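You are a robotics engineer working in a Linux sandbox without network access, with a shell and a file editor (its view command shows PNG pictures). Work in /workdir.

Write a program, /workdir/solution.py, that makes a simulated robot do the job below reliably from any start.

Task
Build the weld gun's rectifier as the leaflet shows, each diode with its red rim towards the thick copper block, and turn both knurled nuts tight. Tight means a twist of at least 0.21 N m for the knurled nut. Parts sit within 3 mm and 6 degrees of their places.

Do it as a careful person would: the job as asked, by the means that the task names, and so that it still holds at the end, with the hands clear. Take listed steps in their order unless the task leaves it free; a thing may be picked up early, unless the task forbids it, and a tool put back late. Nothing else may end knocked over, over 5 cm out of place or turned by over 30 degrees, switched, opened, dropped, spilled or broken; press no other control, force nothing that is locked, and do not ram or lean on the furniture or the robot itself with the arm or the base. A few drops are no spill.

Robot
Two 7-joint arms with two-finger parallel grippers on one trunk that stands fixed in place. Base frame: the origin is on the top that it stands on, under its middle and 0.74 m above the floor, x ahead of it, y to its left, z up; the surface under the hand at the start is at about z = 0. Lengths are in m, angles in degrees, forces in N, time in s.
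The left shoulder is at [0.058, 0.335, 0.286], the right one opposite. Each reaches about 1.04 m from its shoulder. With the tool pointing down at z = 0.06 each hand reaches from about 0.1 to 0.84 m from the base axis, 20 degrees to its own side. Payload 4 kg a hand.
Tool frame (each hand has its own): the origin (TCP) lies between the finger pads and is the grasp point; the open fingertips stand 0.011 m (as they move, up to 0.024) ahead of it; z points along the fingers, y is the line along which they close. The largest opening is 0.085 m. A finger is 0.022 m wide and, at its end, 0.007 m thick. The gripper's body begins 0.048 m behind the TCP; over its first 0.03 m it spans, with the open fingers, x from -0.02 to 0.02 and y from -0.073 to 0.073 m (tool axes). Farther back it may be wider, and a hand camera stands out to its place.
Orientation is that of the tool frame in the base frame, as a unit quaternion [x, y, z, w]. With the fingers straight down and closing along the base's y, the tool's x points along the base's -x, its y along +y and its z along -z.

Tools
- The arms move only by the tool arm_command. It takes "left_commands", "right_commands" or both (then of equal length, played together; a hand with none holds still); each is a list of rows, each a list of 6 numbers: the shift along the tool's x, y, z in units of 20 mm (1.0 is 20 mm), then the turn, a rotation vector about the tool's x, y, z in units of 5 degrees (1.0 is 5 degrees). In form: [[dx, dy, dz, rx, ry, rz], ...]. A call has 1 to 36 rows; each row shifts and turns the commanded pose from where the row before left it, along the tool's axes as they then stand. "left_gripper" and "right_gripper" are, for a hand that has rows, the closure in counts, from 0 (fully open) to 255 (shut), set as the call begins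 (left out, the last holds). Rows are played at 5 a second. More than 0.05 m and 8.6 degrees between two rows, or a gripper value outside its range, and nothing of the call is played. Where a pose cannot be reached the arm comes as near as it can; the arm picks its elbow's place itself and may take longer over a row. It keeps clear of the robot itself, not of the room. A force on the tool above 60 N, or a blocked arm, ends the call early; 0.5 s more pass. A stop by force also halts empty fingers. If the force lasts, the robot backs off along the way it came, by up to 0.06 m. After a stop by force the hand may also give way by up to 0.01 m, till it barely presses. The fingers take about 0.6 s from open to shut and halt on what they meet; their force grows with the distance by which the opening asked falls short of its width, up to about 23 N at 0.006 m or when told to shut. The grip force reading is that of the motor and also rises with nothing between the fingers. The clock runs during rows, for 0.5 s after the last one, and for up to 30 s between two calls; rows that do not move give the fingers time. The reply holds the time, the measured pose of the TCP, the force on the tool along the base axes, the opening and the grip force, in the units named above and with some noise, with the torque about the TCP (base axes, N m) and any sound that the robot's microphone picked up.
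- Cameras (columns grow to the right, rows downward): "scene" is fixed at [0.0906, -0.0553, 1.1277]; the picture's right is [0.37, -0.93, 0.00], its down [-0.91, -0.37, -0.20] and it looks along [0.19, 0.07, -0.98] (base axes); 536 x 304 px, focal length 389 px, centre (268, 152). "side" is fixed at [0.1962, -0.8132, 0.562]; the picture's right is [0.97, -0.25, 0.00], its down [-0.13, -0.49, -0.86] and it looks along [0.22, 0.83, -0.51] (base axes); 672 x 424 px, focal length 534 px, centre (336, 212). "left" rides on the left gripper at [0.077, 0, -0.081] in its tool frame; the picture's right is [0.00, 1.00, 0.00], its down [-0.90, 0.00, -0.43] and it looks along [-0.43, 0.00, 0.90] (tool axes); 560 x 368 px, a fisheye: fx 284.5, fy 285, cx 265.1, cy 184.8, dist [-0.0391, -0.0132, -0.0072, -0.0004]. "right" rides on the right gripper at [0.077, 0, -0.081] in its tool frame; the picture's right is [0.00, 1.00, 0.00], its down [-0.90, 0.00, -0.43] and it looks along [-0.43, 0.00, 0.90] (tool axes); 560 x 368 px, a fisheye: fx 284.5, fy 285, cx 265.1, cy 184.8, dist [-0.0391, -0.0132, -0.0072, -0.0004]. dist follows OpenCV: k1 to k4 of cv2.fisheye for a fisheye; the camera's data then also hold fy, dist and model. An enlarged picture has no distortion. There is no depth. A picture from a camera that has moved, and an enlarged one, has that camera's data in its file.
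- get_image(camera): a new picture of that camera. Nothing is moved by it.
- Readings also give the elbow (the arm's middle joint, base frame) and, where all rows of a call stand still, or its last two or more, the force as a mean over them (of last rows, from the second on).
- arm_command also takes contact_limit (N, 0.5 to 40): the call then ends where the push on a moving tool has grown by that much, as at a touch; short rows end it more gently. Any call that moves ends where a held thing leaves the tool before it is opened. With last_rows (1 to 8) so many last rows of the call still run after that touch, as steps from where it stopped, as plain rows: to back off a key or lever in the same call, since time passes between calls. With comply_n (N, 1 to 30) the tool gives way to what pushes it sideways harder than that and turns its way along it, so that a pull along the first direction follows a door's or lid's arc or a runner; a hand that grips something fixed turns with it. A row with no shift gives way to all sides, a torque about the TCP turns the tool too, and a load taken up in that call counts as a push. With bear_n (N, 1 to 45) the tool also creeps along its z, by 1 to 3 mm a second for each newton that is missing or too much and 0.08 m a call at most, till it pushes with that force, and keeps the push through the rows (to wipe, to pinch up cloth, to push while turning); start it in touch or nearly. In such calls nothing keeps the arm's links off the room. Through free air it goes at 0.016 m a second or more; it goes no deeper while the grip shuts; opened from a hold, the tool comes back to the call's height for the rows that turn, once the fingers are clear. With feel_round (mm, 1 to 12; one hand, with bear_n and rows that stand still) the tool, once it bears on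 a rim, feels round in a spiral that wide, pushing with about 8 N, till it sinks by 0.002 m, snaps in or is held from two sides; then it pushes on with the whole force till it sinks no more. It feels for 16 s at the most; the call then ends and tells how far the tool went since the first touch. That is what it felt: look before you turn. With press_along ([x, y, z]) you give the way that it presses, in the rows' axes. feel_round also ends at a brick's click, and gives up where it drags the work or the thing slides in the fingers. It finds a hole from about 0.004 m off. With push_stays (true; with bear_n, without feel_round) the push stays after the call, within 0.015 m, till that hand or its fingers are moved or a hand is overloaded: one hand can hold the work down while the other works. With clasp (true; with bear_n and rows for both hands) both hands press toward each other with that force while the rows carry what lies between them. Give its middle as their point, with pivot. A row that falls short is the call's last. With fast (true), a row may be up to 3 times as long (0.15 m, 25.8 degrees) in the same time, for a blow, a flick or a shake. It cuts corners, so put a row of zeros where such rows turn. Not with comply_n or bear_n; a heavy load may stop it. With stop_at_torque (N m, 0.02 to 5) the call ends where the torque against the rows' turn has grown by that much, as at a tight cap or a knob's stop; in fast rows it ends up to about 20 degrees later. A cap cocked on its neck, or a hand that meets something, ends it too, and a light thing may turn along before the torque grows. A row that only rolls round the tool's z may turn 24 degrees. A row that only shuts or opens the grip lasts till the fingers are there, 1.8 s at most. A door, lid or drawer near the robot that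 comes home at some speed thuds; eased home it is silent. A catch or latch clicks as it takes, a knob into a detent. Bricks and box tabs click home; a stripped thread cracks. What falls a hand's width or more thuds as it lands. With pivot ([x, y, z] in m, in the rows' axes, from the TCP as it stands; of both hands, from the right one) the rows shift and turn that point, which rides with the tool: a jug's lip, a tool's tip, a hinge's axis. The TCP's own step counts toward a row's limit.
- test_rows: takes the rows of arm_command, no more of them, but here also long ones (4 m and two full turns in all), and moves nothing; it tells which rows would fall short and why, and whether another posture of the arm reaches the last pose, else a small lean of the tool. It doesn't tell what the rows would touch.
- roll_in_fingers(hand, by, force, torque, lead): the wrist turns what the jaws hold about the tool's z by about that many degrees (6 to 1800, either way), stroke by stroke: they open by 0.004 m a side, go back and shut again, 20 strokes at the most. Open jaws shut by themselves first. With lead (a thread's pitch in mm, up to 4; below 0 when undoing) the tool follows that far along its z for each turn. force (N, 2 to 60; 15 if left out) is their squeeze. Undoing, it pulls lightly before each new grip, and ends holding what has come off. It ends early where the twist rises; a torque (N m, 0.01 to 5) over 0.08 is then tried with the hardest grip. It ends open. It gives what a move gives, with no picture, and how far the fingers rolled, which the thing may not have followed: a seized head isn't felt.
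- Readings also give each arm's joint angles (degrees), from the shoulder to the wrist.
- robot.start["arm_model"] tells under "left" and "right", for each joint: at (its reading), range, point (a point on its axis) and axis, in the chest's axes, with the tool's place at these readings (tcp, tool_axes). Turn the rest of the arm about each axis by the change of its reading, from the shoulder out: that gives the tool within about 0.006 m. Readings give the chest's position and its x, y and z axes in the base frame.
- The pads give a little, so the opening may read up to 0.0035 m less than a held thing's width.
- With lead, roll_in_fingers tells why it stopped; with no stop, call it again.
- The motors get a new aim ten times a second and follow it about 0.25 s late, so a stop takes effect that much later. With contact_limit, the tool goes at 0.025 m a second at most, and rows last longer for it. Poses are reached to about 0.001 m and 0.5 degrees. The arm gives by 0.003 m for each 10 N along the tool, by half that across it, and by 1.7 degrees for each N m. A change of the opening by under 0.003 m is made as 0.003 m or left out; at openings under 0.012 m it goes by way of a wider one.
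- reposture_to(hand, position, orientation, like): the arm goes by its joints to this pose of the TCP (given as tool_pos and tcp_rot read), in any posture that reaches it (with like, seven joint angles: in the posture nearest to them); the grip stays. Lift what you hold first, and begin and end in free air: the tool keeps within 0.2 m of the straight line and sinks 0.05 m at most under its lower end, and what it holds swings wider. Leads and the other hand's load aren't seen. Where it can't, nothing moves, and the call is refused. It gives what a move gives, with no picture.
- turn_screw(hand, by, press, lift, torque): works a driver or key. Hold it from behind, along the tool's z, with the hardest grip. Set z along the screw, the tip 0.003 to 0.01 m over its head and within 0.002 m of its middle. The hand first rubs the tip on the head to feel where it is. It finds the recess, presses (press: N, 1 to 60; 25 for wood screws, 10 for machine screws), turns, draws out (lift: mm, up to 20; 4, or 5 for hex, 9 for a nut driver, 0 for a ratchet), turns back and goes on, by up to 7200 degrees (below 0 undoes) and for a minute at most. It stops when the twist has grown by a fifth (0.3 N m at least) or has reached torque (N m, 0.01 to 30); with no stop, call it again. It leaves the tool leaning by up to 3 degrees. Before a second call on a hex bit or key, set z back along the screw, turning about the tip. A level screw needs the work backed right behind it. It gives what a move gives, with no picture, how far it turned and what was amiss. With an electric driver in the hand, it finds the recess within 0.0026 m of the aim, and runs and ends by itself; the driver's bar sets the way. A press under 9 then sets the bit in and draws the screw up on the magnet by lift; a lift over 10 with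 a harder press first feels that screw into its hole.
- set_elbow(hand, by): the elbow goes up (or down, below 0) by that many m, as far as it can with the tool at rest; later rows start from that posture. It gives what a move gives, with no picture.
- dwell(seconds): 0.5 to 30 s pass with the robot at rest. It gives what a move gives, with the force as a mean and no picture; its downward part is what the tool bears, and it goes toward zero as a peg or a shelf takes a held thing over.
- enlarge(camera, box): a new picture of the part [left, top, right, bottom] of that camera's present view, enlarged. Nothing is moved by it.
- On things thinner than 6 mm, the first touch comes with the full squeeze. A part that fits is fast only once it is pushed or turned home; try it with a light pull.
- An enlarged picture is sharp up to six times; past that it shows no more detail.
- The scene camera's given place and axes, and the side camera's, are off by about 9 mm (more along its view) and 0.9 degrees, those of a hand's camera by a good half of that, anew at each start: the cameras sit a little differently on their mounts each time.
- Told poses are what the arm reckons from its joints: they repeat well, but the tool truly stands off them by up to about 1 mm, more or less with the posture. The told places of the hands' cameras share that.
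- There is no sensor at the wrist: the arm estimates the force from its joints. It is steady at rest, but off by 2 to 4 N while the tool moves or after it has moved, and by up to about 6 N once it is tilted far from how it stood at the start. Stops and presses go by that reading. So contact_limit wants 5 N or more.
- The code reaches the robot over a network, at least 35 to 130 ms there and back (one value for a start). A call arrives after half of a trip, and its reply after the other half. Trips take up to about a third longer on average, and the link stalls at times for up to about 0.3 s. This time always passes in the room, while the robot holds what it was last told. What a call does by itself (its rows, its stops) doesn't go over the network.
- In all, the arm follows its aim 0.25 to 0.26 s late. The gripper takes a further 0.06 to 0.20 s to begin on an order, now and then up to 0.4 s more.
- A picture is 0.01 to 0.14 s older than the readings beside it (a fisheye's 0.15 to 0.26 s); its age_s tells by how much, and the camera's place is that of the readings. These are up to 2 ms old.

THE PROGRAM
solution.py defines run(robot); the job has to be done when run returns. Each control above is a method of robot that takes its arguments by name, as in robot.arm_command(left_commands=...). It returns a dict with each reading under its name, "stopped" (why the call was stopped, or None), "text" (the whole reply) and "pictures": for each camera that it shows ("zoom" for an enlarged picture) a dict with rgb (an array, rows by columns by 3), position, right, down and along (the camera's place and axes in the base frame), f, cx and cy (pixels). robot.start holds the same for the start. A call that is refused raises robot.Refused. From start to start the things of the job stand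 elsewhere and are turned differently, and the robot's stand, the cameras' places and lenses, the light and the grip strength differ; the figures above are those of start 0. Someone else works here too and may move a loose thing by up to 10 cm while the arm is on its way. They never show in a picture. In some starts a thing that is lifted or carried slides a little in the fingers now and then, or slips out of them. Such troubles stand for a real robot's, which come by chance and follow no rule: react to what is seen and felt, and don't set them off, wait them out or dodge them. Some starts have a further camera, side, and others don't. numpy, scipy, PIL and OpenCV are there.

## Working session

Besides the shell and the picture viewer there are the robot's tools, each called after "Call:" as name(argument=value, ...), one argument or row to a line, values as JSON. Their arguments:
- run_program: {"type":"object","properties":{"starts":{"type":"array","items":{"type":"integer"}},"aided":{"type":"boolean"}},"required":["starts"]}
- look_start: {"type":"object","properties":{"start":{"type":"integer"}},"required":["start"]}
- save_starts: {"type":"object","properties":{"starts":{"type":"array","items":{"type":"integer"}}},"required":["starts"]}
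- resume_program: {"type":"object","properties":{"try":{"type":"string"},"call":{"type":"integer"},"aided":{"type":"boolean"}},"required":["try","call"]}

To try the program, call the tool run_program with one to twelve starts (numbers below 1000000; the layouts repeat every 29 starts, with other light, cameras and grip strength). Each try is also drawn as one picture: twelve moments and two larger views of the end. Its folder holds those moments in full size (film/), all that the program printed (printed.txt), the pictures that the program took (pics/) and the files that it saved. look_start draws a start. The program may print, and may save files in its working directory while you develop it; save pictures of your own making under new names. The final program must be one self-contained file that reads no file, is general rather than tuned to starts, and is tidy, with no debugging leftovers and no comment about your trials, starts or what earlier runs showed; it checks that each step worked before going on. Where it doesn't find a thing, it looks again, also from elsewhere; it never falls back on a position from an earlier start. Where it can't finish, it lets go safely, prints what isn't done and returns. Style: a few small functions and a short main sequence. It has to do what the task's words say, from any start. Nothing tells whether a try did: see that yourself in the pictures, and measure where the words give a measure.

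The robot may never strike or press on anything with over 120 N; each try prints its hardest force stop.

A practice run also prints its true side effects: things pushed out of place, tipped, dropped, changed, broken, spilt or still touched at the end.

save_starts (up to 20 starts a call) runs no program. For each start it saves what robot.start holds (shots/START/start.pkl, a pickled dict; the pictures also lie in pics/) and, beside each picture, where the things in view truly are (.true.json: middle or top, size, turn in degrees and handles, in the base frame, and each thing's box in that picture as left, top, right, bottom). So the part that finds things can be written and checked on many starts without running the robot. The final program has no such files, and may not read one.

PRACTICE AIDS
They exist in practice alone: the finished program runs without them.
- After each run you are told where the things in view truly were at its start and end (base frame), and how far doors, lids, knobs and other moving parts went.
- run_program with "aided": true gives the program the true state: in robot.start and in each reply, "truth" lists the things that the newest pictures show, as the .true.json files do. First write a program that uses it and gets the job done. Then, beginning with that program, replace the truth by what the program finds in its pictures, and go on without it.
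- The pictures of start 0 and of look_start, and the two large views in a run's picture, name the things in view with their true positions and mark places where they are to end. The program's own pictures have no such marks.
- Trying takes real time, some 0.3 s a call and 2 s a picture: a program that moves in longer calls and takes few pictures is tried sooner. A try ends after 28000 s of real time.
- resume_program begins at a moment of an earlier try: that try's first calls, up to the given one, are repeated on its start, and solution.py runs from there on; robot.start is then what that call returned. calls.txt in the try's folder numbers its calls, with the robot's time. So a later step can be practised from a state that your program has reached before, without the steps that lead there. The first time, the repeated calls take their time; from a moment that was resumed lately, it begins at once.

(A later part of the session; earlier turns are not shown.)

```bash
cd /workdir && wc -l src/*.py && cat src/a_geom.py src/b_parts.py
```

```text
  198 src/a_geom.py
  180 src/b_parts.py
  202 src/c_vision.py
  194 src/d_arm.py
  199 src/e_route.py
  235 src/f_find.py
  161 src/g_fallen.py
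  181 src/h_plan.py
  400 src/i_handle.py
 1950 total
"""Builds the weld gun's rectifier with two arms, by sight and touch."""
from collections import namedtuple
from contextlib import contextmanager, suppress
from dataclasses import dataclass, replace
from functools import lru_cache
from itertools import islice, product

import cv2
import numpy as np
from scipy.ndimage import maximum_filter1d
from scipy.optimize import least_squares
from scipy.spatial.transform import Rotation

MM = 0.001


class Trouble(Exception):
    """A step did not work out."""


# ---------------------------------------------------------------- frames (4 x 4, metres and degrees)

def shift(x=0.0, y=0.0, z=0.0):
    frame = np.eye(4)
    frame[:3, 3] = x, y, z
    return frame


def turn(x=0.0, y=0.0, z=0.0):
    frame = np.eye(4)
    frame[:3, :3] = cv2.Rodrigues(np.radians([x, y, z], dtype=float))[0]
    return frame


def inverse(frame):
    return np.linalg.inv(frame)


def moved(frame, points):
    return np.asarray(points) @ frame[:3, :3].T + frame[:3, 3]


def twist(six):
    return shift(*six[:3]) @ turn(*six[3:])


def six_of(frame):
    return np.r_[frame[:3, 3], Rotation.from_matrix(frame[:3, :3]).as_rotvec(degrees=True)]


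def first(items):
    return items[0]


def unit(v):
    return v / np.maximum(np.linalg.norm(v, axis=-1, keepdims=True), 1e-12)


def wrap(angle):
    return (angle + 180) % 360 - 180


def bearing(v):
    return np.degrees(np.arctan2(v[1], v[0]))


def yaw_of(frame):
    return bearing(frame[:2, 0])


def tilt_of(frame):
    return np.degrees(np.arccos(min(frame[2, 2], 1.0)))


def lean_of(tool):
    return bearing([-tool[2, 2], tool[2, 0]])


def apart(a, b):
    """Distance of two frames as seen from above."""
    return np.linalg.norm(a[:2, 3] - b[:2, 3])


def flat(x, y, yaw=0.0, z=0.0):
    return shift(x, y, z) @ turn(z=yaw)


def levelled(frame, z):
    return flat(*frame[:2, 3], yaw_of(frame), z)


def raised(frame, by):
    return shift(z=by) @ frame


def aimed(start, end):
    """A frame at start whose z points at end."""
    v = np.subtract(end, start)
    return flat(*start[:2], bearing(v), start[2]) @ turn(y=bearing([v[2], np.hypot(*v[:2])]))


def tool_frame(point, yaw, lean=0.0):
    """Fingers down, camera side towards yaw; with lean the fingers point towards that side."""
    return shift(*point) @ turn(z=yaw) @ turn(y=-lean) @ turn(x=180)


# ---------------------------------------------------------------- shapes (sizes in mm)

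def box(x0, x1, y0, y1, z0, z1):
    return np.array([[x0, y0], [x1, y0], [x1, y1], [x0, y1]]) * MM, z0 * MM, z1 * MM


def disc(width, z0, z1, x=0.0, y=0.0):
    a = np.arange(24) * np.pi / 12
    return (np.c_[np.cos(a), np.sin(a)] * width / 2 * 1.004 + [x, y]) * MM, z0 * MM, z1 * MM


def outward(outline):
    along = unit(np.roll(outline, -1, 0) - outline)
    return np.c_[along[:, 1], -along[:, 0], np.zeros(len(outline))]


def prism_planes(outline, z0, z1):
    normals = outward(outline)
    return np.vstack([np.c_[normals, -(normals[:, :2] * outline).sum(1)], [0, 0, 1, -z1], [0, 0, -1, z0]])


def rim_edges(outline, z, side, hole=False):
    edges, face = [], np.array([0.0, 0.0, side])
    for a, b, normal in zip(outline, np.roll(outline, -1, 0), outward(outline)):
        count = max(1, int(np.linalg.norm(b - a) / (2.2 * MM)))
        for s in (np.arange(count) + 0.5) / count:
            edges.append([[*(a + s * (b - a)), z], [*unit(b - a), 0], face, -face if hole else normal])
    return edges


def prism_edges(outline, z0, z1):
    edges, normals = rim_edges(outline, z1, 1) + rim_edges(outline, z0, -1), outward(outline)
    for p, before, after in zip(outline, np.roll(normals, 1, 0), normals):
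        edges += [[[*p, z], [0, 0, 1], before, after] for z in np.arange(z0 + 1.5 * MM, z1 - MM, 2.5 * MM)]
    return edges


def solid(prisms, rims=(), rims_below=()):
    """A shape of upright convex prisms, with the rims (width, z, x, y) of holes in their upper or lower faces."""
    edges = [edge for prism in prisms for edge in prism_edges(*prism)]
    for side, group in ((1, rims), (-1, rims_below)):
        for width, z, *centre in group:
            edges += rim_edges(disc(width, z, z, *centre)[0], z * MM, side, hole=True)
    hulls = [np.array([[*p, z] for z in (z0, z1) for p in outline]) for outline, z0, z1 in prisms]
    return Shape([prism_planes(*prism) for prism in prisms], hulls, np.array(edges))


def joined(*pieces):
    """One shape of several, each with its frame."""
    edges = [np.concatenate([moved(frame, shape.edges[:, :1]), shape.edges[:, 1:] @ frame[:3, :3].T], axis=1)
             for shape, frame in pieces]
    return Shape([planes @ inverse(frame) for shape, frame in pieces for planes in shape.planes],
                 [moved(frame, hull) for shape, frame in pieces for hull in shape.hulls], np.concatenate(edges))


class Shape:
    """Convex bodies, by their planes and their corners, and points on their edges with the tangent and both faces."""

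    def __init__(self, planes, hulls, edges):
        self.planes, self.hulls, self.edges = planes, hulls, edges
        self.points, self.tangents, self.face_a, self.face_b = np.moveaxis(edges, 1, 0)
        self.sharp = (self.face_a * self.face_b).sum(1) < 0.5
        self.corners = np.vstack(hulls)
        self.middle = (self.corners.min(0) + self.corners.max(0)) / 2
        self.radius = np.linalg.norm(self.corners - self.middle, axis=1).max()
        self.height = self.corners[:, 2].max()
        cores = [hull.mean(0) for hull in hulls]
        self.probes = np.vstack([self.corners, cores, self.points[::1 + len(self.points) // 400]])

    def lowest(self, frame):
        return moved(frame, self.corners)[:, 2].min()

    def grounded(self, frame):
        """The frame put down on the bench, if it nearly is."""
        return raised(frame, -self.lowest(frame)) if self.lowest(frame) < 3 * MM else frame

    def distance(self, points):
        """Lower bound of the points' distance from the shape."""
        return np.min([(points @ p[:, :3].T + p[:, 3]).max(-1) for p in self.planes], axis=0)

    def hides(self, points, eye, grow):
        """Which of the points the shape, grown by that much, hides from the eye."""
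        hidden = np.zeros(len(points), bool)
        if (np.linalg.norm(np.cross(unit(points - eye), self.middle - eye), axis=1) > self.radius + 2 * grow).all():
            return hidden
        for planes in (p for p in self.planes if (p @ [*eye, 1]).max() > 0.012):
            start = points @ planes[:, :3].T + planes[:, 3] - grow
            rate = (eye - points) @ planes[:, :3].T + 1e-12
            cross = -start / rate
            enter = np.where(rate < 0, cross, 0).max(1).clip(0)
            hidden |= enter < np.where(rate > 0, cross, 1).min(1).clip(max=1)
        return hidden


# ---------------------------------------------------------------- the parts (sizes in mm)

# Ranges of brightness, redness and blueness, each as a log ratio to the bench's own blue.
COLOURS = {
    'bench': [(-0.8, 0.32, -0.13, 0.11, -0.1, 0.1)],
    'black': [(-9, -0.45, 0.06, 0.33, -0.3, -0.03)],
    'green': [(-0.7, 9, -9, -0.03, -9, -0.38)],
    'copper': [(-0.3, 9, 0.45, 0.95, -0.72, -0.33), (0.35, 9, 0.23, 0.7, -0.65, -0.21)],
    'brown': [(-1.0, 0.08, 0.32, 0.72, -0.6, -0.25)],
    'pale': [(0.16, 9, 0.03, 0.36, -0.38, -0.1)],
    'blue': [(-9, 9, -9, -0.1, 0.13, 9)],
    'cream': [(-0.8, 9, 0.16, 0.42, -0.75, -0.32)],
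    'brass': [(-1.0, 9, 0.22, 0.58, -9, -0.62), (0.3, 9, 0.2, 0.5, -9, -0.42)],
    'paper': [(0.0, 9, 0.19, 0.4, -0.42, -0.25)],
    'red': [(-0.8, 9, 0.55, 9, -0.36, 0.0)],
    'plain': [(-0.06, 0.06, -0.03, 0.03, -0.03, 0.03)],  # in ratio to the mark's own mean colour
}


def ring(width, z):
    a = np.arange(16) * np.pi / 8
    return np.c_[np.cos(a) * width / 2, np.sin(a) * width / 2, np.full(16, z)] * MM


def dots(xs, ys, zs):
    return np.array([[x, y, z] for x in xs for y in ys for z in zs]) * MM


def border(x, y, z):
    return np.vstack([dots(np.linspace(-x, x, 8), (-y, y), [z]), dots((-x, x), np.linspace(-y, y, 6)[1:-1], [z])])


@dataclass(frozen=True, eq=False)
class Kind:
    name: str
    count: int
    shape: Shape
    marks: tuple        # (colour, points, whether they have it); the first two find the part in a coarse picture
    width: float        # between the fingers, which close along the part's y
    grip: tuple         # the middle of what the fingers hold
    tips: float = 2.0   # height of the fingertips over the part's underside
    yaws: tuple = (0,)  # the turns of the hand with which it can be held, besides those that its period gives
    period: int = 0     # the turn after which it looks the same; 0 for round parts
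    faces: tuple = ()   # marks that tell its top from its underside
    lean: float = 20    # how far the hand may lean when it builds the part in
    lift: float = 0.03  # how far it has to rise to be free, in m
    spare: float = 14   # how much wider the fingers open
    pitches: tuple = (0, 65, 70, 180)  # it is set down level, else tipped so that it tilts over level, else on its back

    @property
    def gape(self):
        return min(self.width + self.spare, 85) * MM

    @property
    def over(self):
        """The frame of the part turned over."""
        return shift(z=self.shape.height) @ turn(y=180)


def copper(name, count, thick, nozzles):
    prisms = [box(-54, 54, -24, 24, 0, thick), box(-14, 14, 24, 48, 0, thick), disc(6, thick, thick + 4)]
    prisms += [box(x - 3.5, x + 3.5, 24, 42, 3, 9) for x in (-30, 30) if nozzles]
    shape = solid(prisms, [(16, thick, 42), (16, thick, -42), (9.3, thick, 0, 36)],
                  [(16, 0, 42), (16, 0, -42), (9.3, 0, 0, 36)])
    marks = (('copper', border(50, 20, thick), True), ('copper', border(60, 30, thick / 2), False),
             ('copper', dots((-10, 10), (29, 36, 43), [thick]), True),
             ('brass', dots((-30, 30), (30, 34, 38), [6]), nozzles))
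    faces = (('plain', np.vstack([ring(4, thick + 4), ring(16, thick)]), False),
             ('plain', np.vstack([ring(4, 0), ring(16, 0)]), True))
    return Kind(name, count, shape, marks, width=72, grip=(0, 12, thick / 2), yaws=(0, 180), period=360, faces=faces)


STUD_X, STUD_TOP, SLEEVE_TOP = 42, 111, 87.5
STUDS = [disc(*size, x) for x in (-STUD_X, STUD_X) for size in ((8, 12, STUD_TOP - 1), (6, STUD_TOP - 1, STUD_TOP))]
STUD_END = solid([disc(8, -11, -2.5), disc(6, -2.5, 0)], [(6, 0)])
STUD_TIP = Shape(STUD_END.planes, STUD_END.hulls, STUD_END.edges[STUD_END.face_a[:, 2] >= 0])
TIP_PLACES = dots((-STUD_X, STUD_X), [0], [112])
BASE = Kind('tie plate', 1, solid([box(-58, 58, -28, 28, 0, 12), *STUDS]),
            (('black', border(53, 23, 12), True), ('black', border(65, 35, 6), False)),
            width=8, grip=(STUD_X, 0, 85), tips=70, yaws=(90, 270), period=180, lift=0.012)
SLEEVE = Kind('sleeve', 2, solid([disc(14, 0, 75)], [(9, 75)], [(9, 0)]),
              (('cream', dots([0], [0], range(8, 70, 6)), True), ('cream', ring(30, 75), False),
               ('cream', ring(11.5, 75), True)), width=14, grip=(0, 0, 59), tips=45, lean=56, lift=0.048,
              pitches=(0, 90))
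BOARD = Kind('insulating board', 1,
             solid([box(-56, 56, -26, 26, 0, 4)], [(16, 4, 42), (16, 4, -42)], [(16, 0, 42), (16, 0, -42)]),
             (('green', border(52, 22, 4), True), ('green', border(62, 32, 2), False)),
             width=52, grip=(0, 0, 2), tips=-1, period=180, lift=0.02)
PLATE = copper('thin copper plate', 2, 8, nozzles=False)
BLOCK = copper('thick copper block', 1, 12, nozzles=True)
DIODE_SHAPE = solid([disc(33.8, 0, 2.3), disc(45, 2.3, 10.2), disc(48, 10.2, 13), disc(33.8, 13, 14)],
                    [(9, 14)], [(9, 0)])
DIODE = Kind('diode', 2, DIODE_SHAPE,
             (('red', ring(41, 13), True), ('red', ring(60, 8), False), ('pale', ring(20, 14), True)),
             width=48, grip=(0, 0, 7), faces=(('red', ring(40, 13), True), ('red', ring(39, 2), False)))
TURNED_DIODE = Kind('turned diode', 2, joined((DIODE_SHAPE, DIODE.over)),
                    (('pale', ring(39, 12), True), ('pale', ring(60, 8), False), ('red', ring(39, 12), False)),
                    width=45, grip=(0, 0, 9), tips=6, faces=(('red', ring(39, 12), False), ('red', ring(40, 1), True)))
PUCK = Kind('thrust puck', 1, solid([disc(40, 0, 9.5), disc(13.5, 9.5, 14)], (), [(9, 0)]),
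            (('brown', ring(32, 10), True), ('brown', ring(54, 5), False), ('brown', ring(8, 14), True)),
            width=40, grip=(0, 0, 5))
SPRING = Kind('disc spring', 1, solid([disc(44, 0, 2.5), disc(17, 2.5, 6)]),
              (('blue', ring(32, 4), True), ('blue', ring(54, 0), False)),
              width=44, grip=(0, 0, 1.5), tips=-2, lift=0.02)
YOKE = Kind('yoke', 1,
            solid([box(-58, 58, -14, 14, 0, 12)], [(10, 12, 42), (10, 12, -42)], [(10, 0, 42), (10, 0, -42)]),
            (('pale', border(54, 10, 12), True), ('pale', border(65, 21, 6), False)),
            width=28, grip=(0, 0, 6), period=180)
NUT = Kind('knurled nut', 2, solid([disc(17, 0, 6), disc(28, 6, 17)], [(10.3, 17)], [(10.3, 0)]),
           (('brass', ring(20, 17), True), ('brass', ring(42, 10), False)), width=28, grip=(0, 0, 11), tips=4, lean=2)
KINDS = (BASE, BLOCK, PLATE, BOARD, DIODE, YOKE, PUCK, SPRING, NUT, SLEEVE)

# What a part counts as when it lies on its other face.
TURNED_OVER = {DIODE: TURNED_DIODE, TURNED_DIODE: DIODE, SLEEVE: SLEEVE, BOARD: BOARD, YOKE: YOKE}

# The leaflet's steps: each part, its place on the tie plate, and the height at which it meets what guides it there.
# A nut's place is where its thread begins.
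Step = namedtuple('Step', 'kind place gate')
STEPS = [Step(kind, flat(x * MM, 0, yaw, z * MM), gate * MM) for kind, x, yaw, z, gate in (
    (SLEEVE, -STUD_X, 0, 12.5, STUD_TOP), (SLEEVE, STUD_X, 0, 12.5, STUD_TOP), (BOARD, 0, 0, 12.5, SLEEVE_TOP),
    (PLATE, 0, 0, 16.5, SLEEVE_TOP), (DIODE, 0, 0, 24.5, 28.5), (BLOCK, 0, 180, 38.5, SLEEVE_TOP),
    (TURNED_DIODE, 0, 0, 50.5, 54.5), (PLATE, 0, 0, 64.5, SLEEVE_TOP), (PUCK, 0, 0, 72.5, 76.5), (SPRING, 0, 0, 82, 86),
    (YOKE, 0, 0, 88, STUD_TOP), (NUT, -STUD_X, 0, 106.3, STUD_TOP), (NUT, STUD_X, 0, 106.3, STUD_TOP))]
NUT_SEAT, PITCH = 100 * MM, 1.25

# The wrist's torque reads high while it turns, so more is asked for than the nuts need. The lesser twists prove a nut
# tight where the fingers slip before the full one. All are in N m.
STROKES, FULL_TWIST, LESSER_TWISTS = 7, 0.4, (0.35, 0.33, 0.31, 0.3, 0.29, 0.28, 0.27, 0.26, 0.25)

# What the sleeves, the board and the spring are laid out on: its height and its shape.
STANDS = {SLEEVE: (6, solid([box(-19, 19, -19, 19, 0, 7), disc(8, 7, 40)])),
          BOARD: (14, solid([box(-50, 50, -20, 20, 0, 14)])),
          SPRING: (14, solid([box(-26, 26, -26, 26, 0, 8), disc(40, 8, 14)]))}

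# The leaflet's frame lies under the middle of its lower edge, with x pointing behind it.
LEAFLET = solid([(np.array([[0, 0], [195, 0], [147, 268]]) * MM, -212 * MM, 212 * MM)])
LEAFLET_UPRIGHT = turn(x=90)
WALL = solid([box(155, 255, -1000, 1000, 0, 450)])


def leaflet_marks(margin):
    """Paper within the leaflet's lower edge and bare bench around it."""
    along = np.linspace(margin - 210, 210 - margin, 8)
    return (('paper', dots([0.48 * margin], along, [0.88 * margin]), True), ('bench', dots([-margin], along, [0]), True),
            *(('bench', dots((0, 15, 30), [side * (210 + margin)], [0]), True) for side in (1, -1)),
            *(('paper', dots([0], [side * (210 - margin)], [0]) + np.outer((.05, .2, .35, .5, .65), [.147, 0, .266]), True)
              for side in (1, -1)))


@dataclass(eq=False)
class Part:
    kind: Kind
    pose: np.ndarray
    step: Step = None  # the step that it fills, once it is built in
    fallen: bool = False
    tight: bool = False

    @property
    def shape(self):
        return self.kind.shape

    @property
    def askew(self):
        return tilt_of(self.pose) > 0.1

    def counts_as(self, kind):
        return kind in (self.kind, TURNED_OVER.get(self.kind))

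    def lay(self, pose):
        """Notes a measured pose in its plainest form: face up, y level if it is round, level if it nearly is."""
        if pose[2, 2] < 0 and self.kind in TURNED_OVER:
            self.kind, pose = TURNED_OVER[self.kind], pose @ self.kind.over
        if tilt_of(pose) < 3:
            pose = levelled(pose, pose[2, 3])
        elif not self.kind.period:
            pose = min((pose @ turn(z=bearing(pose[2, :2]) + side) for side in (0, 180)),
                       key=lambda p: np.linalg.norm(p - pose))
        self.pose = self.shape.grounded(pose)
```

```bash
cd /workdir && cat src/c_vision.py
```

```text
# ---------------------------------------------------------------- pictures: colours

class Picture:
    """A picture with its camera's frame, corrected by the mount's measured error."""

    def __init__(self, data, mount=np.eye(4), bench=None):
        self.told = shift(*data['position'])
        axes = np.c_[data['right'], data['down'], data['along']]
        self.told[:3, :3] = Rotation.from_matrix(axes).as_matrix()
        self.frame = self.told @ mount
        self.focal = np.array([data['f'], data.get('fy', data['f'])])
        self.centre = np.array([data['cx'], data['cy']]) - 0.5
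        self.fisheye = data.get('dist')
        self.bench = bench
        self.smooth = cv2.GaussianBlur(data['rgb'].astype(np.float32), (0, 0), 0.9)
        self.open = np.ones(self.smooth.shape[:2], np.uint8)
        self.screens = []

    def project(self, points, frame=None):
        p = moved(inverse(self.frame if frame is None else frame), points)
        if self.fisheye is None:
            return p[..., :2] / np.maximum(p[..., 2:], 1e-3) * self.focal + self.centre
        radius = np.linalg.norm(p[..., :2], axis=-1, keepdims=True) + 1e-12
        angle = np.arctan2(radius, p[..., 2:]).clip(max=1.3)
        bent = angle * np.polyval([*self.fisheye[::-1], 1], angle ** 2)
        return p[..., :2] / radius * bent * self.focal + self.centre

    def scale(self, pose):
        """Pixels to the metre at the distance of a pose."""
        return self.focal[0] / np.linalg.norm(self.frame[:3, 3] - pose[:3, 3])

    def holds(self, pixels, border=4):
        return ((pixels > border) & (pixels < np.array(self.open.shape[::-1]) - 1 - border)).all(-1)

    def covered_by(self, shapes):
        """The pixels that these shapes cover."""
        covered = np.zeros_like(self.open)
        for shape, frame in shapes:
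            for hull in shape.hulls:
                corners = moved(frame, np.linspace(*np.split(hull, 2), 4).reshape(-1, 3))
                corners = corners[moved(inverse(self.frame), corners)[:, 2] > 0.03]
                if len(corners) > 2:
                    cv2.fillConvexPoly(covered, cv2.convexHull(self.project(corners).astype(np.int32)), 1)
        return covered

    def blank(self, shapes):
        """Leaves what these shapes cover out of the search for colours."""
        self.open &= 1 - self.covered_by(shapes)
        return self

    def colours(self, points):
        """The colours at a table of points, and which of them are in view."""
        pixels = self.project(points).astype(np.float32)
        return sample(self.smooth, pixels), cv2.remap(self.open, pixels, None, cv2.INTER_NEAREST) > 0

    def likeness(self, colour, points):
        rgb, in_view = self.colours(points)
        return alikeness(tones(rgb) - self.bench, colour) * in_view, in_view


def sample(image, pixels):
    return cv2.remap(image, pixels.astype(np.float32), None, cv2.INTER_LINEAR, borderMode=cv2.BORDER_REPLICATE)


def tones(rgb):
    """Brightness, redness and blueness."""
    red, green, blue = np.moveaxis(np.log(rgb + 8), -1, 0)
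    return np.stack([(red + green + blue) / 3, red - green, blue - green], -1)


def alikeness(tone, colour):
    soft = np.array([0.16, 0.08, 0.08])
    within = [np.minimum(tone - ends[::2], ends[1::2] - tone) / soft + 0.8 for ends in COLOURS[colour]]
    return np.min(within, axis=-1).max(0).clip(0, 1)


def bench_tone(picture):
    """The colour of the bench where it shines least; it is mostly bare just ahead of the shoulders."""
    rgb, in_view = picture.colours(dots(range(150, 500, 10), range(-300, 301, 10), [0])[None])
    tone = tones(rgb[in_view])
    tone = tone[np.argsort(tone @ [0, 1, -1])]
    return np.median(tone[len(tone) // 20:len(tone) // 3], axis=0)


def resemblance(pictures, marks, pose, offsets=np.zeros((1, 3))):
    """How well the colours fit the marks, from 0 to 1, for each offset of the pose."""
    score = np.ones(len(offsets))
    for colour, points, has in marks:
        alike, seen = np.sum([p.likeness(colour, moved(pose, points) + offsets[:, None]) for p in pictures], axis=0)
        share = (alike / seen.clip(1)).sum(1) / (seen > 0).sum(1).clip(0.7 * len(points))
        score *= share if has else 1 - share
    return score


def scan(pictures, marks, pose, span, turns, steps=15):
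    """Slides and turns the marks in their own plane to where their colours fit best."""
    offsets = np.mgrid[-span:span:steps * 1j, -span:span:steps * 1j].reshape(2, -1).T @ pose[:3, :2].T
    scores = np.array([resemblance(pictures, marks, pose @ turn(z=angle), offsets) for angle in turns])
    near_best = scores >= 0.95 * scores.max()
    i = (scores * near_best).sum(1).argmax()
    return shift(*offsets[near_best[i]].mean(0)) @ pose @ turn(z=turns[i]), scores.max()


# ---------------------------------------------------------------- pictures: edges

def hidden(picture, points, screens):
    """Which of the points lie behind one of the screens."""
    eye, covered = picture.frame[:3, 3], np.zeros(len(points), bool)
    points = points + unit(eye - points) * 1.5 * MM
    for shape, frame in screens:
        back = inverse(frame)
        covered |= shape.hides(moved(back, points), moved(back, eye), 0.5 * MM)
    return covered


def visible_edges(picture, shape, pose, screens, outline_only=False):
    """The shape's edge points that the picture should show, with their pixels and the normals there."""
    eye = moved(inverse(pose), picture.frame[:3, 3])
    ray = unit(eye - shape.points)
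    a, b = (shape.face_a * ray).sum(1), (shape.face_b * ray).sum(1)
    keep = ((a > 0) != (b > 0)) & (((shape.face_a * shape.face_b).sum(1) > -0.9) | (a > 0))
    if not outline_only:
        keep |= shape.sharp & (np.minimum(a, b) > 0.2)
    points, tangents = shape.points[keep], shape.tangents[keep]
    world = moved(pose, points)
    pixels = picture.project(world)
    along = unit(picture.project(moved(pose, points + tangents * 0.2 * MM)) - pixels)
    keep = (~shape.hides(points + ray[keep] * 0.5 * MM, eye, -0.1 * MM) & ~hidden(picture, world, screens)
            & picture.holds(pixels))
    return points[keep], pixels[keep], np.c_[-along[:, 1], along[:, 0]][keep]


def nearest_edges(picture, pixels, normals, reach):
    """For each pixel, the offset along its normal to the colour step that fits best, and that step's size."""
    steps = np.arange(-int(reach) - 3, int(reach) + 4)
    profile = sample(picture.smooth, pixels[:, None] + normals[:, None] * steps[:, None])
    slope = np.linalg.norm(profile[:, 2:] - profile[:, :-2], axis=2)
    before, here, after = slope[:, :-2], slope[:, 1:-1], slope[:, 2:]
    merit = np.sqrt(here) * ((here >= before) & (here >= after)) * np.exp(-(steps[2:-2] / reach) ** 2)
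    rows, best = np.arange(len(pixels)), merit.argmax(1)
    before, here, after = before[rows, best], here[rows, best], after[rows, best]
    fraction = (0.5 * (before - after) / np.minimum(before - 2 * here + after, -1e-6)).clip(-1, 1)
    return steps[2:-2][best] + fraction, here * (merit.max(1) > 0)


def edge_misses(picture, shape, start, change, reach):
    """For each visible edge point: how it moves with the pose, how far off it is, and how clear its edge is."""
    pose = start @ twist(change)
    points, pixels, normals = visible_edges(picture, shape, pose, picture.screens, reach > 1.2 * MM)
    if not len(points):
        return np.zeros((0, 9))
    scale = picture.scale(pose)
    offsets, sizes = nearest_edges(picture, pixels, normals, max(2.0, reach * scale))
    slopes = [((picture.project(moved(start @ twist(change + n), points)) - pixels) * normals).sum(1) / n.max()
              for n in np.diag([0.1 * MM] * 3 + [0.1] * 3)]
    return np.c_[np.array(slopes).T / scale, offsets / scale, np.clip((sizes - 3) / 16, 0, 1),
                 np.full(len(points), 0.3 * MM + 0.4 / scale)]


def refine(pictures, shape, pose, slack, searches=(2.5, 1.5, 1.0, 0.6, 0.4, 0.4)):
    """Fits the shape's edges to the pictures; slack (mm, degrees) is how far the pose may be off along its axes.
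    Returns the pose and the share of the edges that the pictures bear out."""
    change, slack = np.zeros(6), np.array(slack) * [MM, MM, MM, 1, 1, 1] + 1e-9
    for reach in np.array(searches) * MM:
        table = np.vstack([edge_misses(picture, shape, pose, change, reach) for picture in pictures])
        if len(table) < 12:
            return pose, 0.0
        rows, (misses, trust, allowed) = table[:, :6] * slack, table[:, 6:].T
        left, noise = misses, max(0.12 * MM, reach / 4)
        for _ in range(6):
            w = trust / (1 + (left / noise) ** 2) ** 2 / (3 * noise) ** 2
            step = np.linalg.solve(rows.T @ (rows * w[:, None]) + np.eye(6), rows.T @ (w * misses) - change / slack)
            left = misses - rows @ step
        change = change + step * slack
    return pose @ twist(change), np.mean((np.abs(left) < allowed) & (trust > 0.15))


def clearest(picture, shape, point, span):
    """The place level with the point at which the shape's outline lies on the clearest colour steps."""
    outline, _, normals = visible_edges(picture, shape, shift(*point), [], outline_only=True)
    places = point + np.mgrid[-span:span:41j, -span:span:41j, 0:1].reshape(3, -1).T
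    if not len(outline):
        return point
    pixels = picture.project(outline + places[:, None])
    steps = sample(picture.smooth, pixels + 1.5 * normals) - sample(picture.smooth, pixels - 1.5 * normals)
    return places[np.sqrt(np.linalg.norm(steps, axis=-1)).mean(1).argmax()]


def face_fits(pictures, kind, pose):
    """Whether the pictures show the face that the part would turn to them in that pose."""
    for colour, points, has in kind.faces:
        points, votes = moved(pose, points), []
        for picture in pictures:
            rgb, in_view = picture.colours(points[None])
            tone = tones(rgb[in_view & ~hidden(picture, points, [(kind.shape, pose), *picture.screens])])
            if len(tone) > 0.7 * len(points):
                votes += list(alikeness(tone - (tone.mean(0) if colour == 'plain' else picture.bench), colour))
        if votes and (np.mean(votes) > 0.5) != has:
            return False
    return True
```

```bash
cd /workdir && cat src/f_find.py
```

```text
# ---------------------------------------------------------------- finding things

# Where the left hand looks over the bench from (x, y, z, yaw, lean); the right one's are mirrored.
LOOKOUTS = [(0.36, 0.2, 0.46, 0, 20), (0.56, 0.2, 0.48, 0, 42), (0.42, 0.36, 0.42, -40, 5), (0.3, 0.02, 0.42, -70, 15),
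            (0.4, 0.3, 0.42, 50, 15), (0.66, 0.0, 0.4, -20, 35)]
ON_BENCH = (3, 3, 0.3, 0, 0, 3)
IN_HAND = (3, 1, 1.5, 0.7, 2, 1)
ASKEW = (2, 2, 2, 1.9, 1.9, 1.9)
ANYHOW = (6, 6, 8, 2, 2, 3)


def lookout(arm, x, y, z, yaw, lean):
    side = np.sign(arm.shoulder[1])
    return tool_frame([x, side * y, z], side * yaw, lean)


def look_out(arm, place):
    travel(arm, lookout(arm, *place))
    return arm.snapshot()


def find_leaflet(cell):
    """Notes the leaflet and the partition behind it as things to keep clear of."""
    pictures = []
    for lookouts in (LOOKOUTS[:2], LOOKOUTS[2:4]):
        pictures += [look_out(arm, place) for arm in cell.arms for place in lookouts]
        pose, _ = scan(pictures, leaflet_marks(30), flat(0.6, 0), 0.45, np.arange(-120, 121, 8), 37)
        pose, score = scan(pictures, leaflet_marks(8), pose, 0.05, np.arange(-10, 11), 25)
        log('leaflet', pose, score)
        if score > 0.06:
            wall = flat(*moved(pose, [0.1, 0, 0])[:2], 90 * round(yaw_of(pose) / 90))
            cell.fixed += [(LEAFLET, pose @ LEAFLET_UPRIGHT), (WALL, wall)]
            return
    raise Trouble('the leaflet was not found')


def candidates(picture, kind, z):
    """Rough poses at which a coarse picture may show a part of that kind, the likeliest first."""
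    colour, points, _ = kind.marks[0]
    x, y = np.mgrid[-0.12:1.2:4 * MM, -0.75:0.75:4 * MM]
    grid = np.stack([x, y, np.full_like(x, z + points[:, 2].mean())], -1)
    size = max(np.linalg.norm(points[:, :2], axis=1).mean() * 0.6, 5 * MM)
    amount = cv2.GaussianBlur(picture.likeness(colour, grid)[0].astype(np.float32), (0, 0), size / (4 * MM))
    peaks = grid[(amount > 0.15) & (amount == cv2.dilate(amount, np.ones((7, 7))))]
    around = [('bench', ring(2 * kind.shape.radius / MM + 30, 0), True)]
    turns = np.arange(0, max(kind.period, 1), 9)
    found = [scan([picture], kind.marks[:3], flat(*peak[:2], z=z), 10 * MM + size / 2, turns)
             for peak in peaks if resemblance([picture], around, shift(*peak)) > 0.3]
    return [pose for pose, score in sorted(found, key=lambda f: -f[1]) if score > 0.2][:kind.count + 3]


def marks_in_view(picture, part, riders, screens):
    """The part's marks that nothing covers. It also goes by the marks of what is stacked on it."""
    marks = list(part.kind.marks)
    for other in riders:
        colour, points, has = other.kind.marks[0]
        marks.append((colour, moved(inverse(part.pose) @ other.pose, points), has))
    covered = [hidden(picture, moved(part.pose, points), screens) for _, points, _ in marks]
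    return [(colour, points[~gone], has) for (colour, points, has), gone in zip(marks, covered) if (~gone).sum() > 3]


def nudged(pose, slack):
    """Poses around this one, along the axes in which it is unsure."""
    steps = np.diag([2.5 * MM] * 3 + [4.0] * 3)[np.array(slack) >= 2]
    return [pose @ twist(sign * step) for step in steps for sign in (1, -1)] or [pose]


def close_up(arm, points, margin, parts):
    """An enlarged picture in which these parts are sought. The other parts and the hands may hide them."""
    loads = [(arm.load.shape, arm.tool @ arm.hold)] if arm.load not in (None, *parts) else []
    hands = [hand_of(arm), hand_of(arm.other), *loads]
    picture = arm.zoom(points, margin).blank([] if arm.load in parts else hands)
    picture.screens = arm.cell.things(*parts) + hands
    return picture


def examine(arm, part, span, slack, pitches=()):
    """Takes an enlarged picture and fits the part within span of its pose. Returns the pose, a score, the picture."""
    cell, held = arm.cell, part is arm.load
    whole = [part, *cell.stack] if part.kind is BASE else [part]
    shape = joined(*[(piece.shape, inverse(part.pose) @ piece.pose) for piece in whole])
    picture = close_up(arm, moved(part.pose, shape.corners), span + 8 * MM, whole)
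    marks = marks_in_view(picture, part, whole[1:], cell.things(part) + cell.fixed[:4] + [hand_of(arm)] * held)
    credit = 1.0 if held or whole[1:] else 0.0 if part not in cell.parts else 1.0 if part.askew else 0.6
    slack = np.multiply(slack, [1, 1, 1, 1, 1, part.kind.period > 0])

    def fit_from(start):
        fit, edges = refine([picture], shape, start, slack)
        return edges * max(credit, resemblance([picture], marks, fit)[0]) ** 0.5, fit

    pose, grip = part.pose, shift(*np.multiply(part.kind.grip, MM))
    for reach in (span, 3 * MM) if span > 5 * MM else (span,):
        turns = np.linspace(-1, 1, 9) * min(1000 * reach, 24) if part.kind.period else [0]
        pose, _ = scan([picture], marks, pose, reach, turns, int(np.clip(reach / (1.5 * MM), 11, 51)))
    starts = [part.pose, pose] + [part.pose @ grip @ turn(y=pitch) @ inverse(grip) for pitch in pitches]
    score, pose = max(map(fit_from, starts), key=first)
    while score < 0.8 and (best := max(map(fit_from, nudged(pose, slack)), key=first))[0] > score + 0.06:
        score, pose = best
    score *= held or not part.fallen or face_fits([picture], part.kind, pose)
    log('  see', arm.side[0], part.kind.name, pose, 'd', six_of(inverse(part.pose) @ pose), 'score %.2f' % score, picture=picture, shape=shape, fit=pose)
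    return pose, score, picture


def overlaps(part, others):
    return any(gap(part.shape, part.pose, [(other.shape, other.pose)]) < -2 * MM for other in others)


def missing(cell, kinds):
    return [kind for kind in kinds if sum(part.counts_as(kind) for part in cell.parts) < kind.count]


def spot_parts(arm, picture, kinds, slack=ON_BENCH):
    """Checks each likely place in the picture with an enlarged one, and notes the parts that are there."""
    cell = arm.cell
    picture.blank(cell.fixed[:-1])
    for kind in missing(cell, kinds):
        height, stand = STANDS.get(kind, (0, None))
        for pose in candidates(picture, kind, height * MM):
            part = Part(kind, pose)
            if kind in missing(cell, kinds) and not overlaps(part, cell.parts):
                pose, score, _ = examine(arm, part, 8 * MM, slack)
                part.pose = levelled(pose, height * MM)
                if score > 0.45 and not overlaps(part, cell.parts):
                    cell.parts.append(part)
                    cell.stands += [(stand, raised(part.pose, -height * MM))] if stand else []


def survey(cell, kinds=KINDS):
    """Looks over the bench from one place after another until all parts of these kinds are known."""
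    for lookouts in (LOOKOUTS[:2], LOOKOUTS[2:]):
        for arm in sorted(cell.arms, key=lambda a: a.tool[2, 3]):
            for place in lookouts:
                if missing(cell, kinds):
                    with suppress(Trouble):
                        spot_parts(arm, look_out(arm, place), kinds)


def move_part(cell, part, pose):
    """Notes the part's new pose; the stack goes with the tie plate."""
    for rider in cell.stack if part.kind is BASE else ():
        rider.pose = pose @ inverse(part.pose) @ rider.pose
    part.pose = pose


def locate(arm, part, span, slack=ON_BENCH):
    """Measures where a known part is now. Returns whether it was seen."""
    pose, score, picture = examine(arm, part, span, ASKEW if part.askew else slack)
    if score < (0.3 if apart(pose, part.pose) < 2 * MM else 0.4):
        return False
    if part.askew:
        part.pose = part.shape.grounded(pose)
    else:
        move_part(arm.cell, part, levelled(pose, part.pose[2, 3]))
    if part.kind is BASE and arm.cell.stack:
        picture.screens += [(rider.shape, rider.pose) for rider in arm.cell.stack]
        pose, _ = refine([picture], part.shape, pose, (0.6, 0.6, 0, 0, 0, 0.4), searches=(1.0, 0.6, 0.4))
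        part.pose = levelled(pose, 0)
    return True


def locate_studs(arm):
    """Measures the tie plate by the tips of its studs, where they stand out of the load's holes."""
    base = arm.cell.base
    tips = moved(base.pose, TIP_PLACES)
    picture = close_up(arm, tips, 17 * MM, [base])
    eye = picture.frame[:3, 3]
    rays = np.array([clearest(picture, STUD_TIP, tip, 3.5 * MM) for tip in tips]) - eye
    a, b = eye + rays * 2 * STUD_X * MM / np.linalg.norm(rays[1] - rays[0])
    log('  see', arm.side[0], 'tie plate', flat(*(a + b)[:2] / 2, bearing(b - a), a[2] - tips[0, 2]), 'tips d', six_of(inverse(base.pose) @ flat(*(a + b)[:2] / 2, bearing(b - a))), 'score 1.00', picture=picture, shape=STUD_TIP, fit=shift(*a))
    if abs(a[2] - tips[0, 2]) < 3.5 * MM:
        move_part(arm.cell, base, flat(*(a + b)[:2] / 2, bearing(b - a)))


# ---------------------------------------------------------------- where the cameras really sit

def calibration_views(arm, part):
    """Poses that roll round one line of sight to the part, far and near, and two beside it; if there is room."""
    middle, obstacles = part.pose[:3, 3], arm.cell.obstacles()
    for lean in (0, 15, -15, 30, -30):
        sight = tool_frame(middle, bearing(middle - arm.shoulder), lean) @ shift(z=-0.001 * abs(lean))
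        views = [sight @ shift(y=side, z=-back) @ turn(z=roll) for side, back, roll in (
            (0, .26, 0), (0, .26, 120), (0, .135, 120), (0, .135, 0), (0, .135, -120), (0, .26, -120),
            (.06, .2, 0), (-.06, .2, 0))]
        if all(reaches(arm.side, v) and clearance(arm.side, v, OPEN, obstacles) > 0.025 for v in views):
            return views
    return []


def fit_mount(arm, part, sightings):
    """Sets the mount error and the part's pose with which the sightings agree best. Returns what is left, in mm."""
    points = part.shape.probes[::len(part.shape.probes) // 24]

    def misses(x):
        mount, errors = twist(x[:6] * [MM, MM, MM, 1, 1, 1]), []
        for picture, seen in sightings:
            pose = part.pose @ flat(x[6] * MM, x[7] * MM, x[8])
            pose = pose if part.kind.period else pose @ turn(z=yaw_of(seen) - yaw_of(pose))
            pixels = picture.project(moved(pose, points), picture.told @ mount) - picture.project(moved(seen, points))
            errors.append(pixels.ravel() / picture.scale(seen) / MM)
        return np.concatenate(errors + [x[:6] / [4, 4, 7, 0.6, 0.6, 0.6]])

    fit = least_squares(misses, np.zeros(9))
    arm.mount = twist(fit.x[:6] * [MM, MM, MM, 1, 1, 1])
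    part.pose = part.pose @ flat(fit.x[6] * MM, fit.x[7] * MM, fit.x[8])
    log('  mount', fit.x[:6], np.std(fit.fun[:-6]))
    return np.std(fit.fun[:-6])


def calibrate_on(arm, part):
    views, sightings, arm.mount = calibration_views(arm, part), [], np.eye(4)
    for view in views:
        travel(arm, view)
        pose, score, picture = examine(arm, part, 24 * MM if len(sightings) < 3 else 8 * MM, ANYHOW)
        if score < 0.45:
            return False
        sightings.append((picture, pose))
        spread = fit_mount(arm, part, sightings)
    return bool(views) and spread < 0.8


def calibrate(arm):
    """Looks at one part from all sides to learn how the hand's camera sits on its mount."""
    cell = arm.cell
    for place in LOOKOUTS:
        with suppress(Trouble):
            if not cell.parts:
                spot_parts(arm, look_out(arm, place), KINDS[:-2], ANYHOW)
            parts = [part for part in cell.parts if part.kind is not BASE]
            parts.sort(key=lambda part: (not part.kind.period, apart(part.pose, shift(*arm.shoulder + [0.35, 0, 0]))))
            if any(calibrate_on(arm, part) for part in parts):
                return
        cell.parts, cell.stands, arm.mount = [], [], np.eye(4)
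    raise Trouble(f'the {arm.side} camera could not be calibrated')
```

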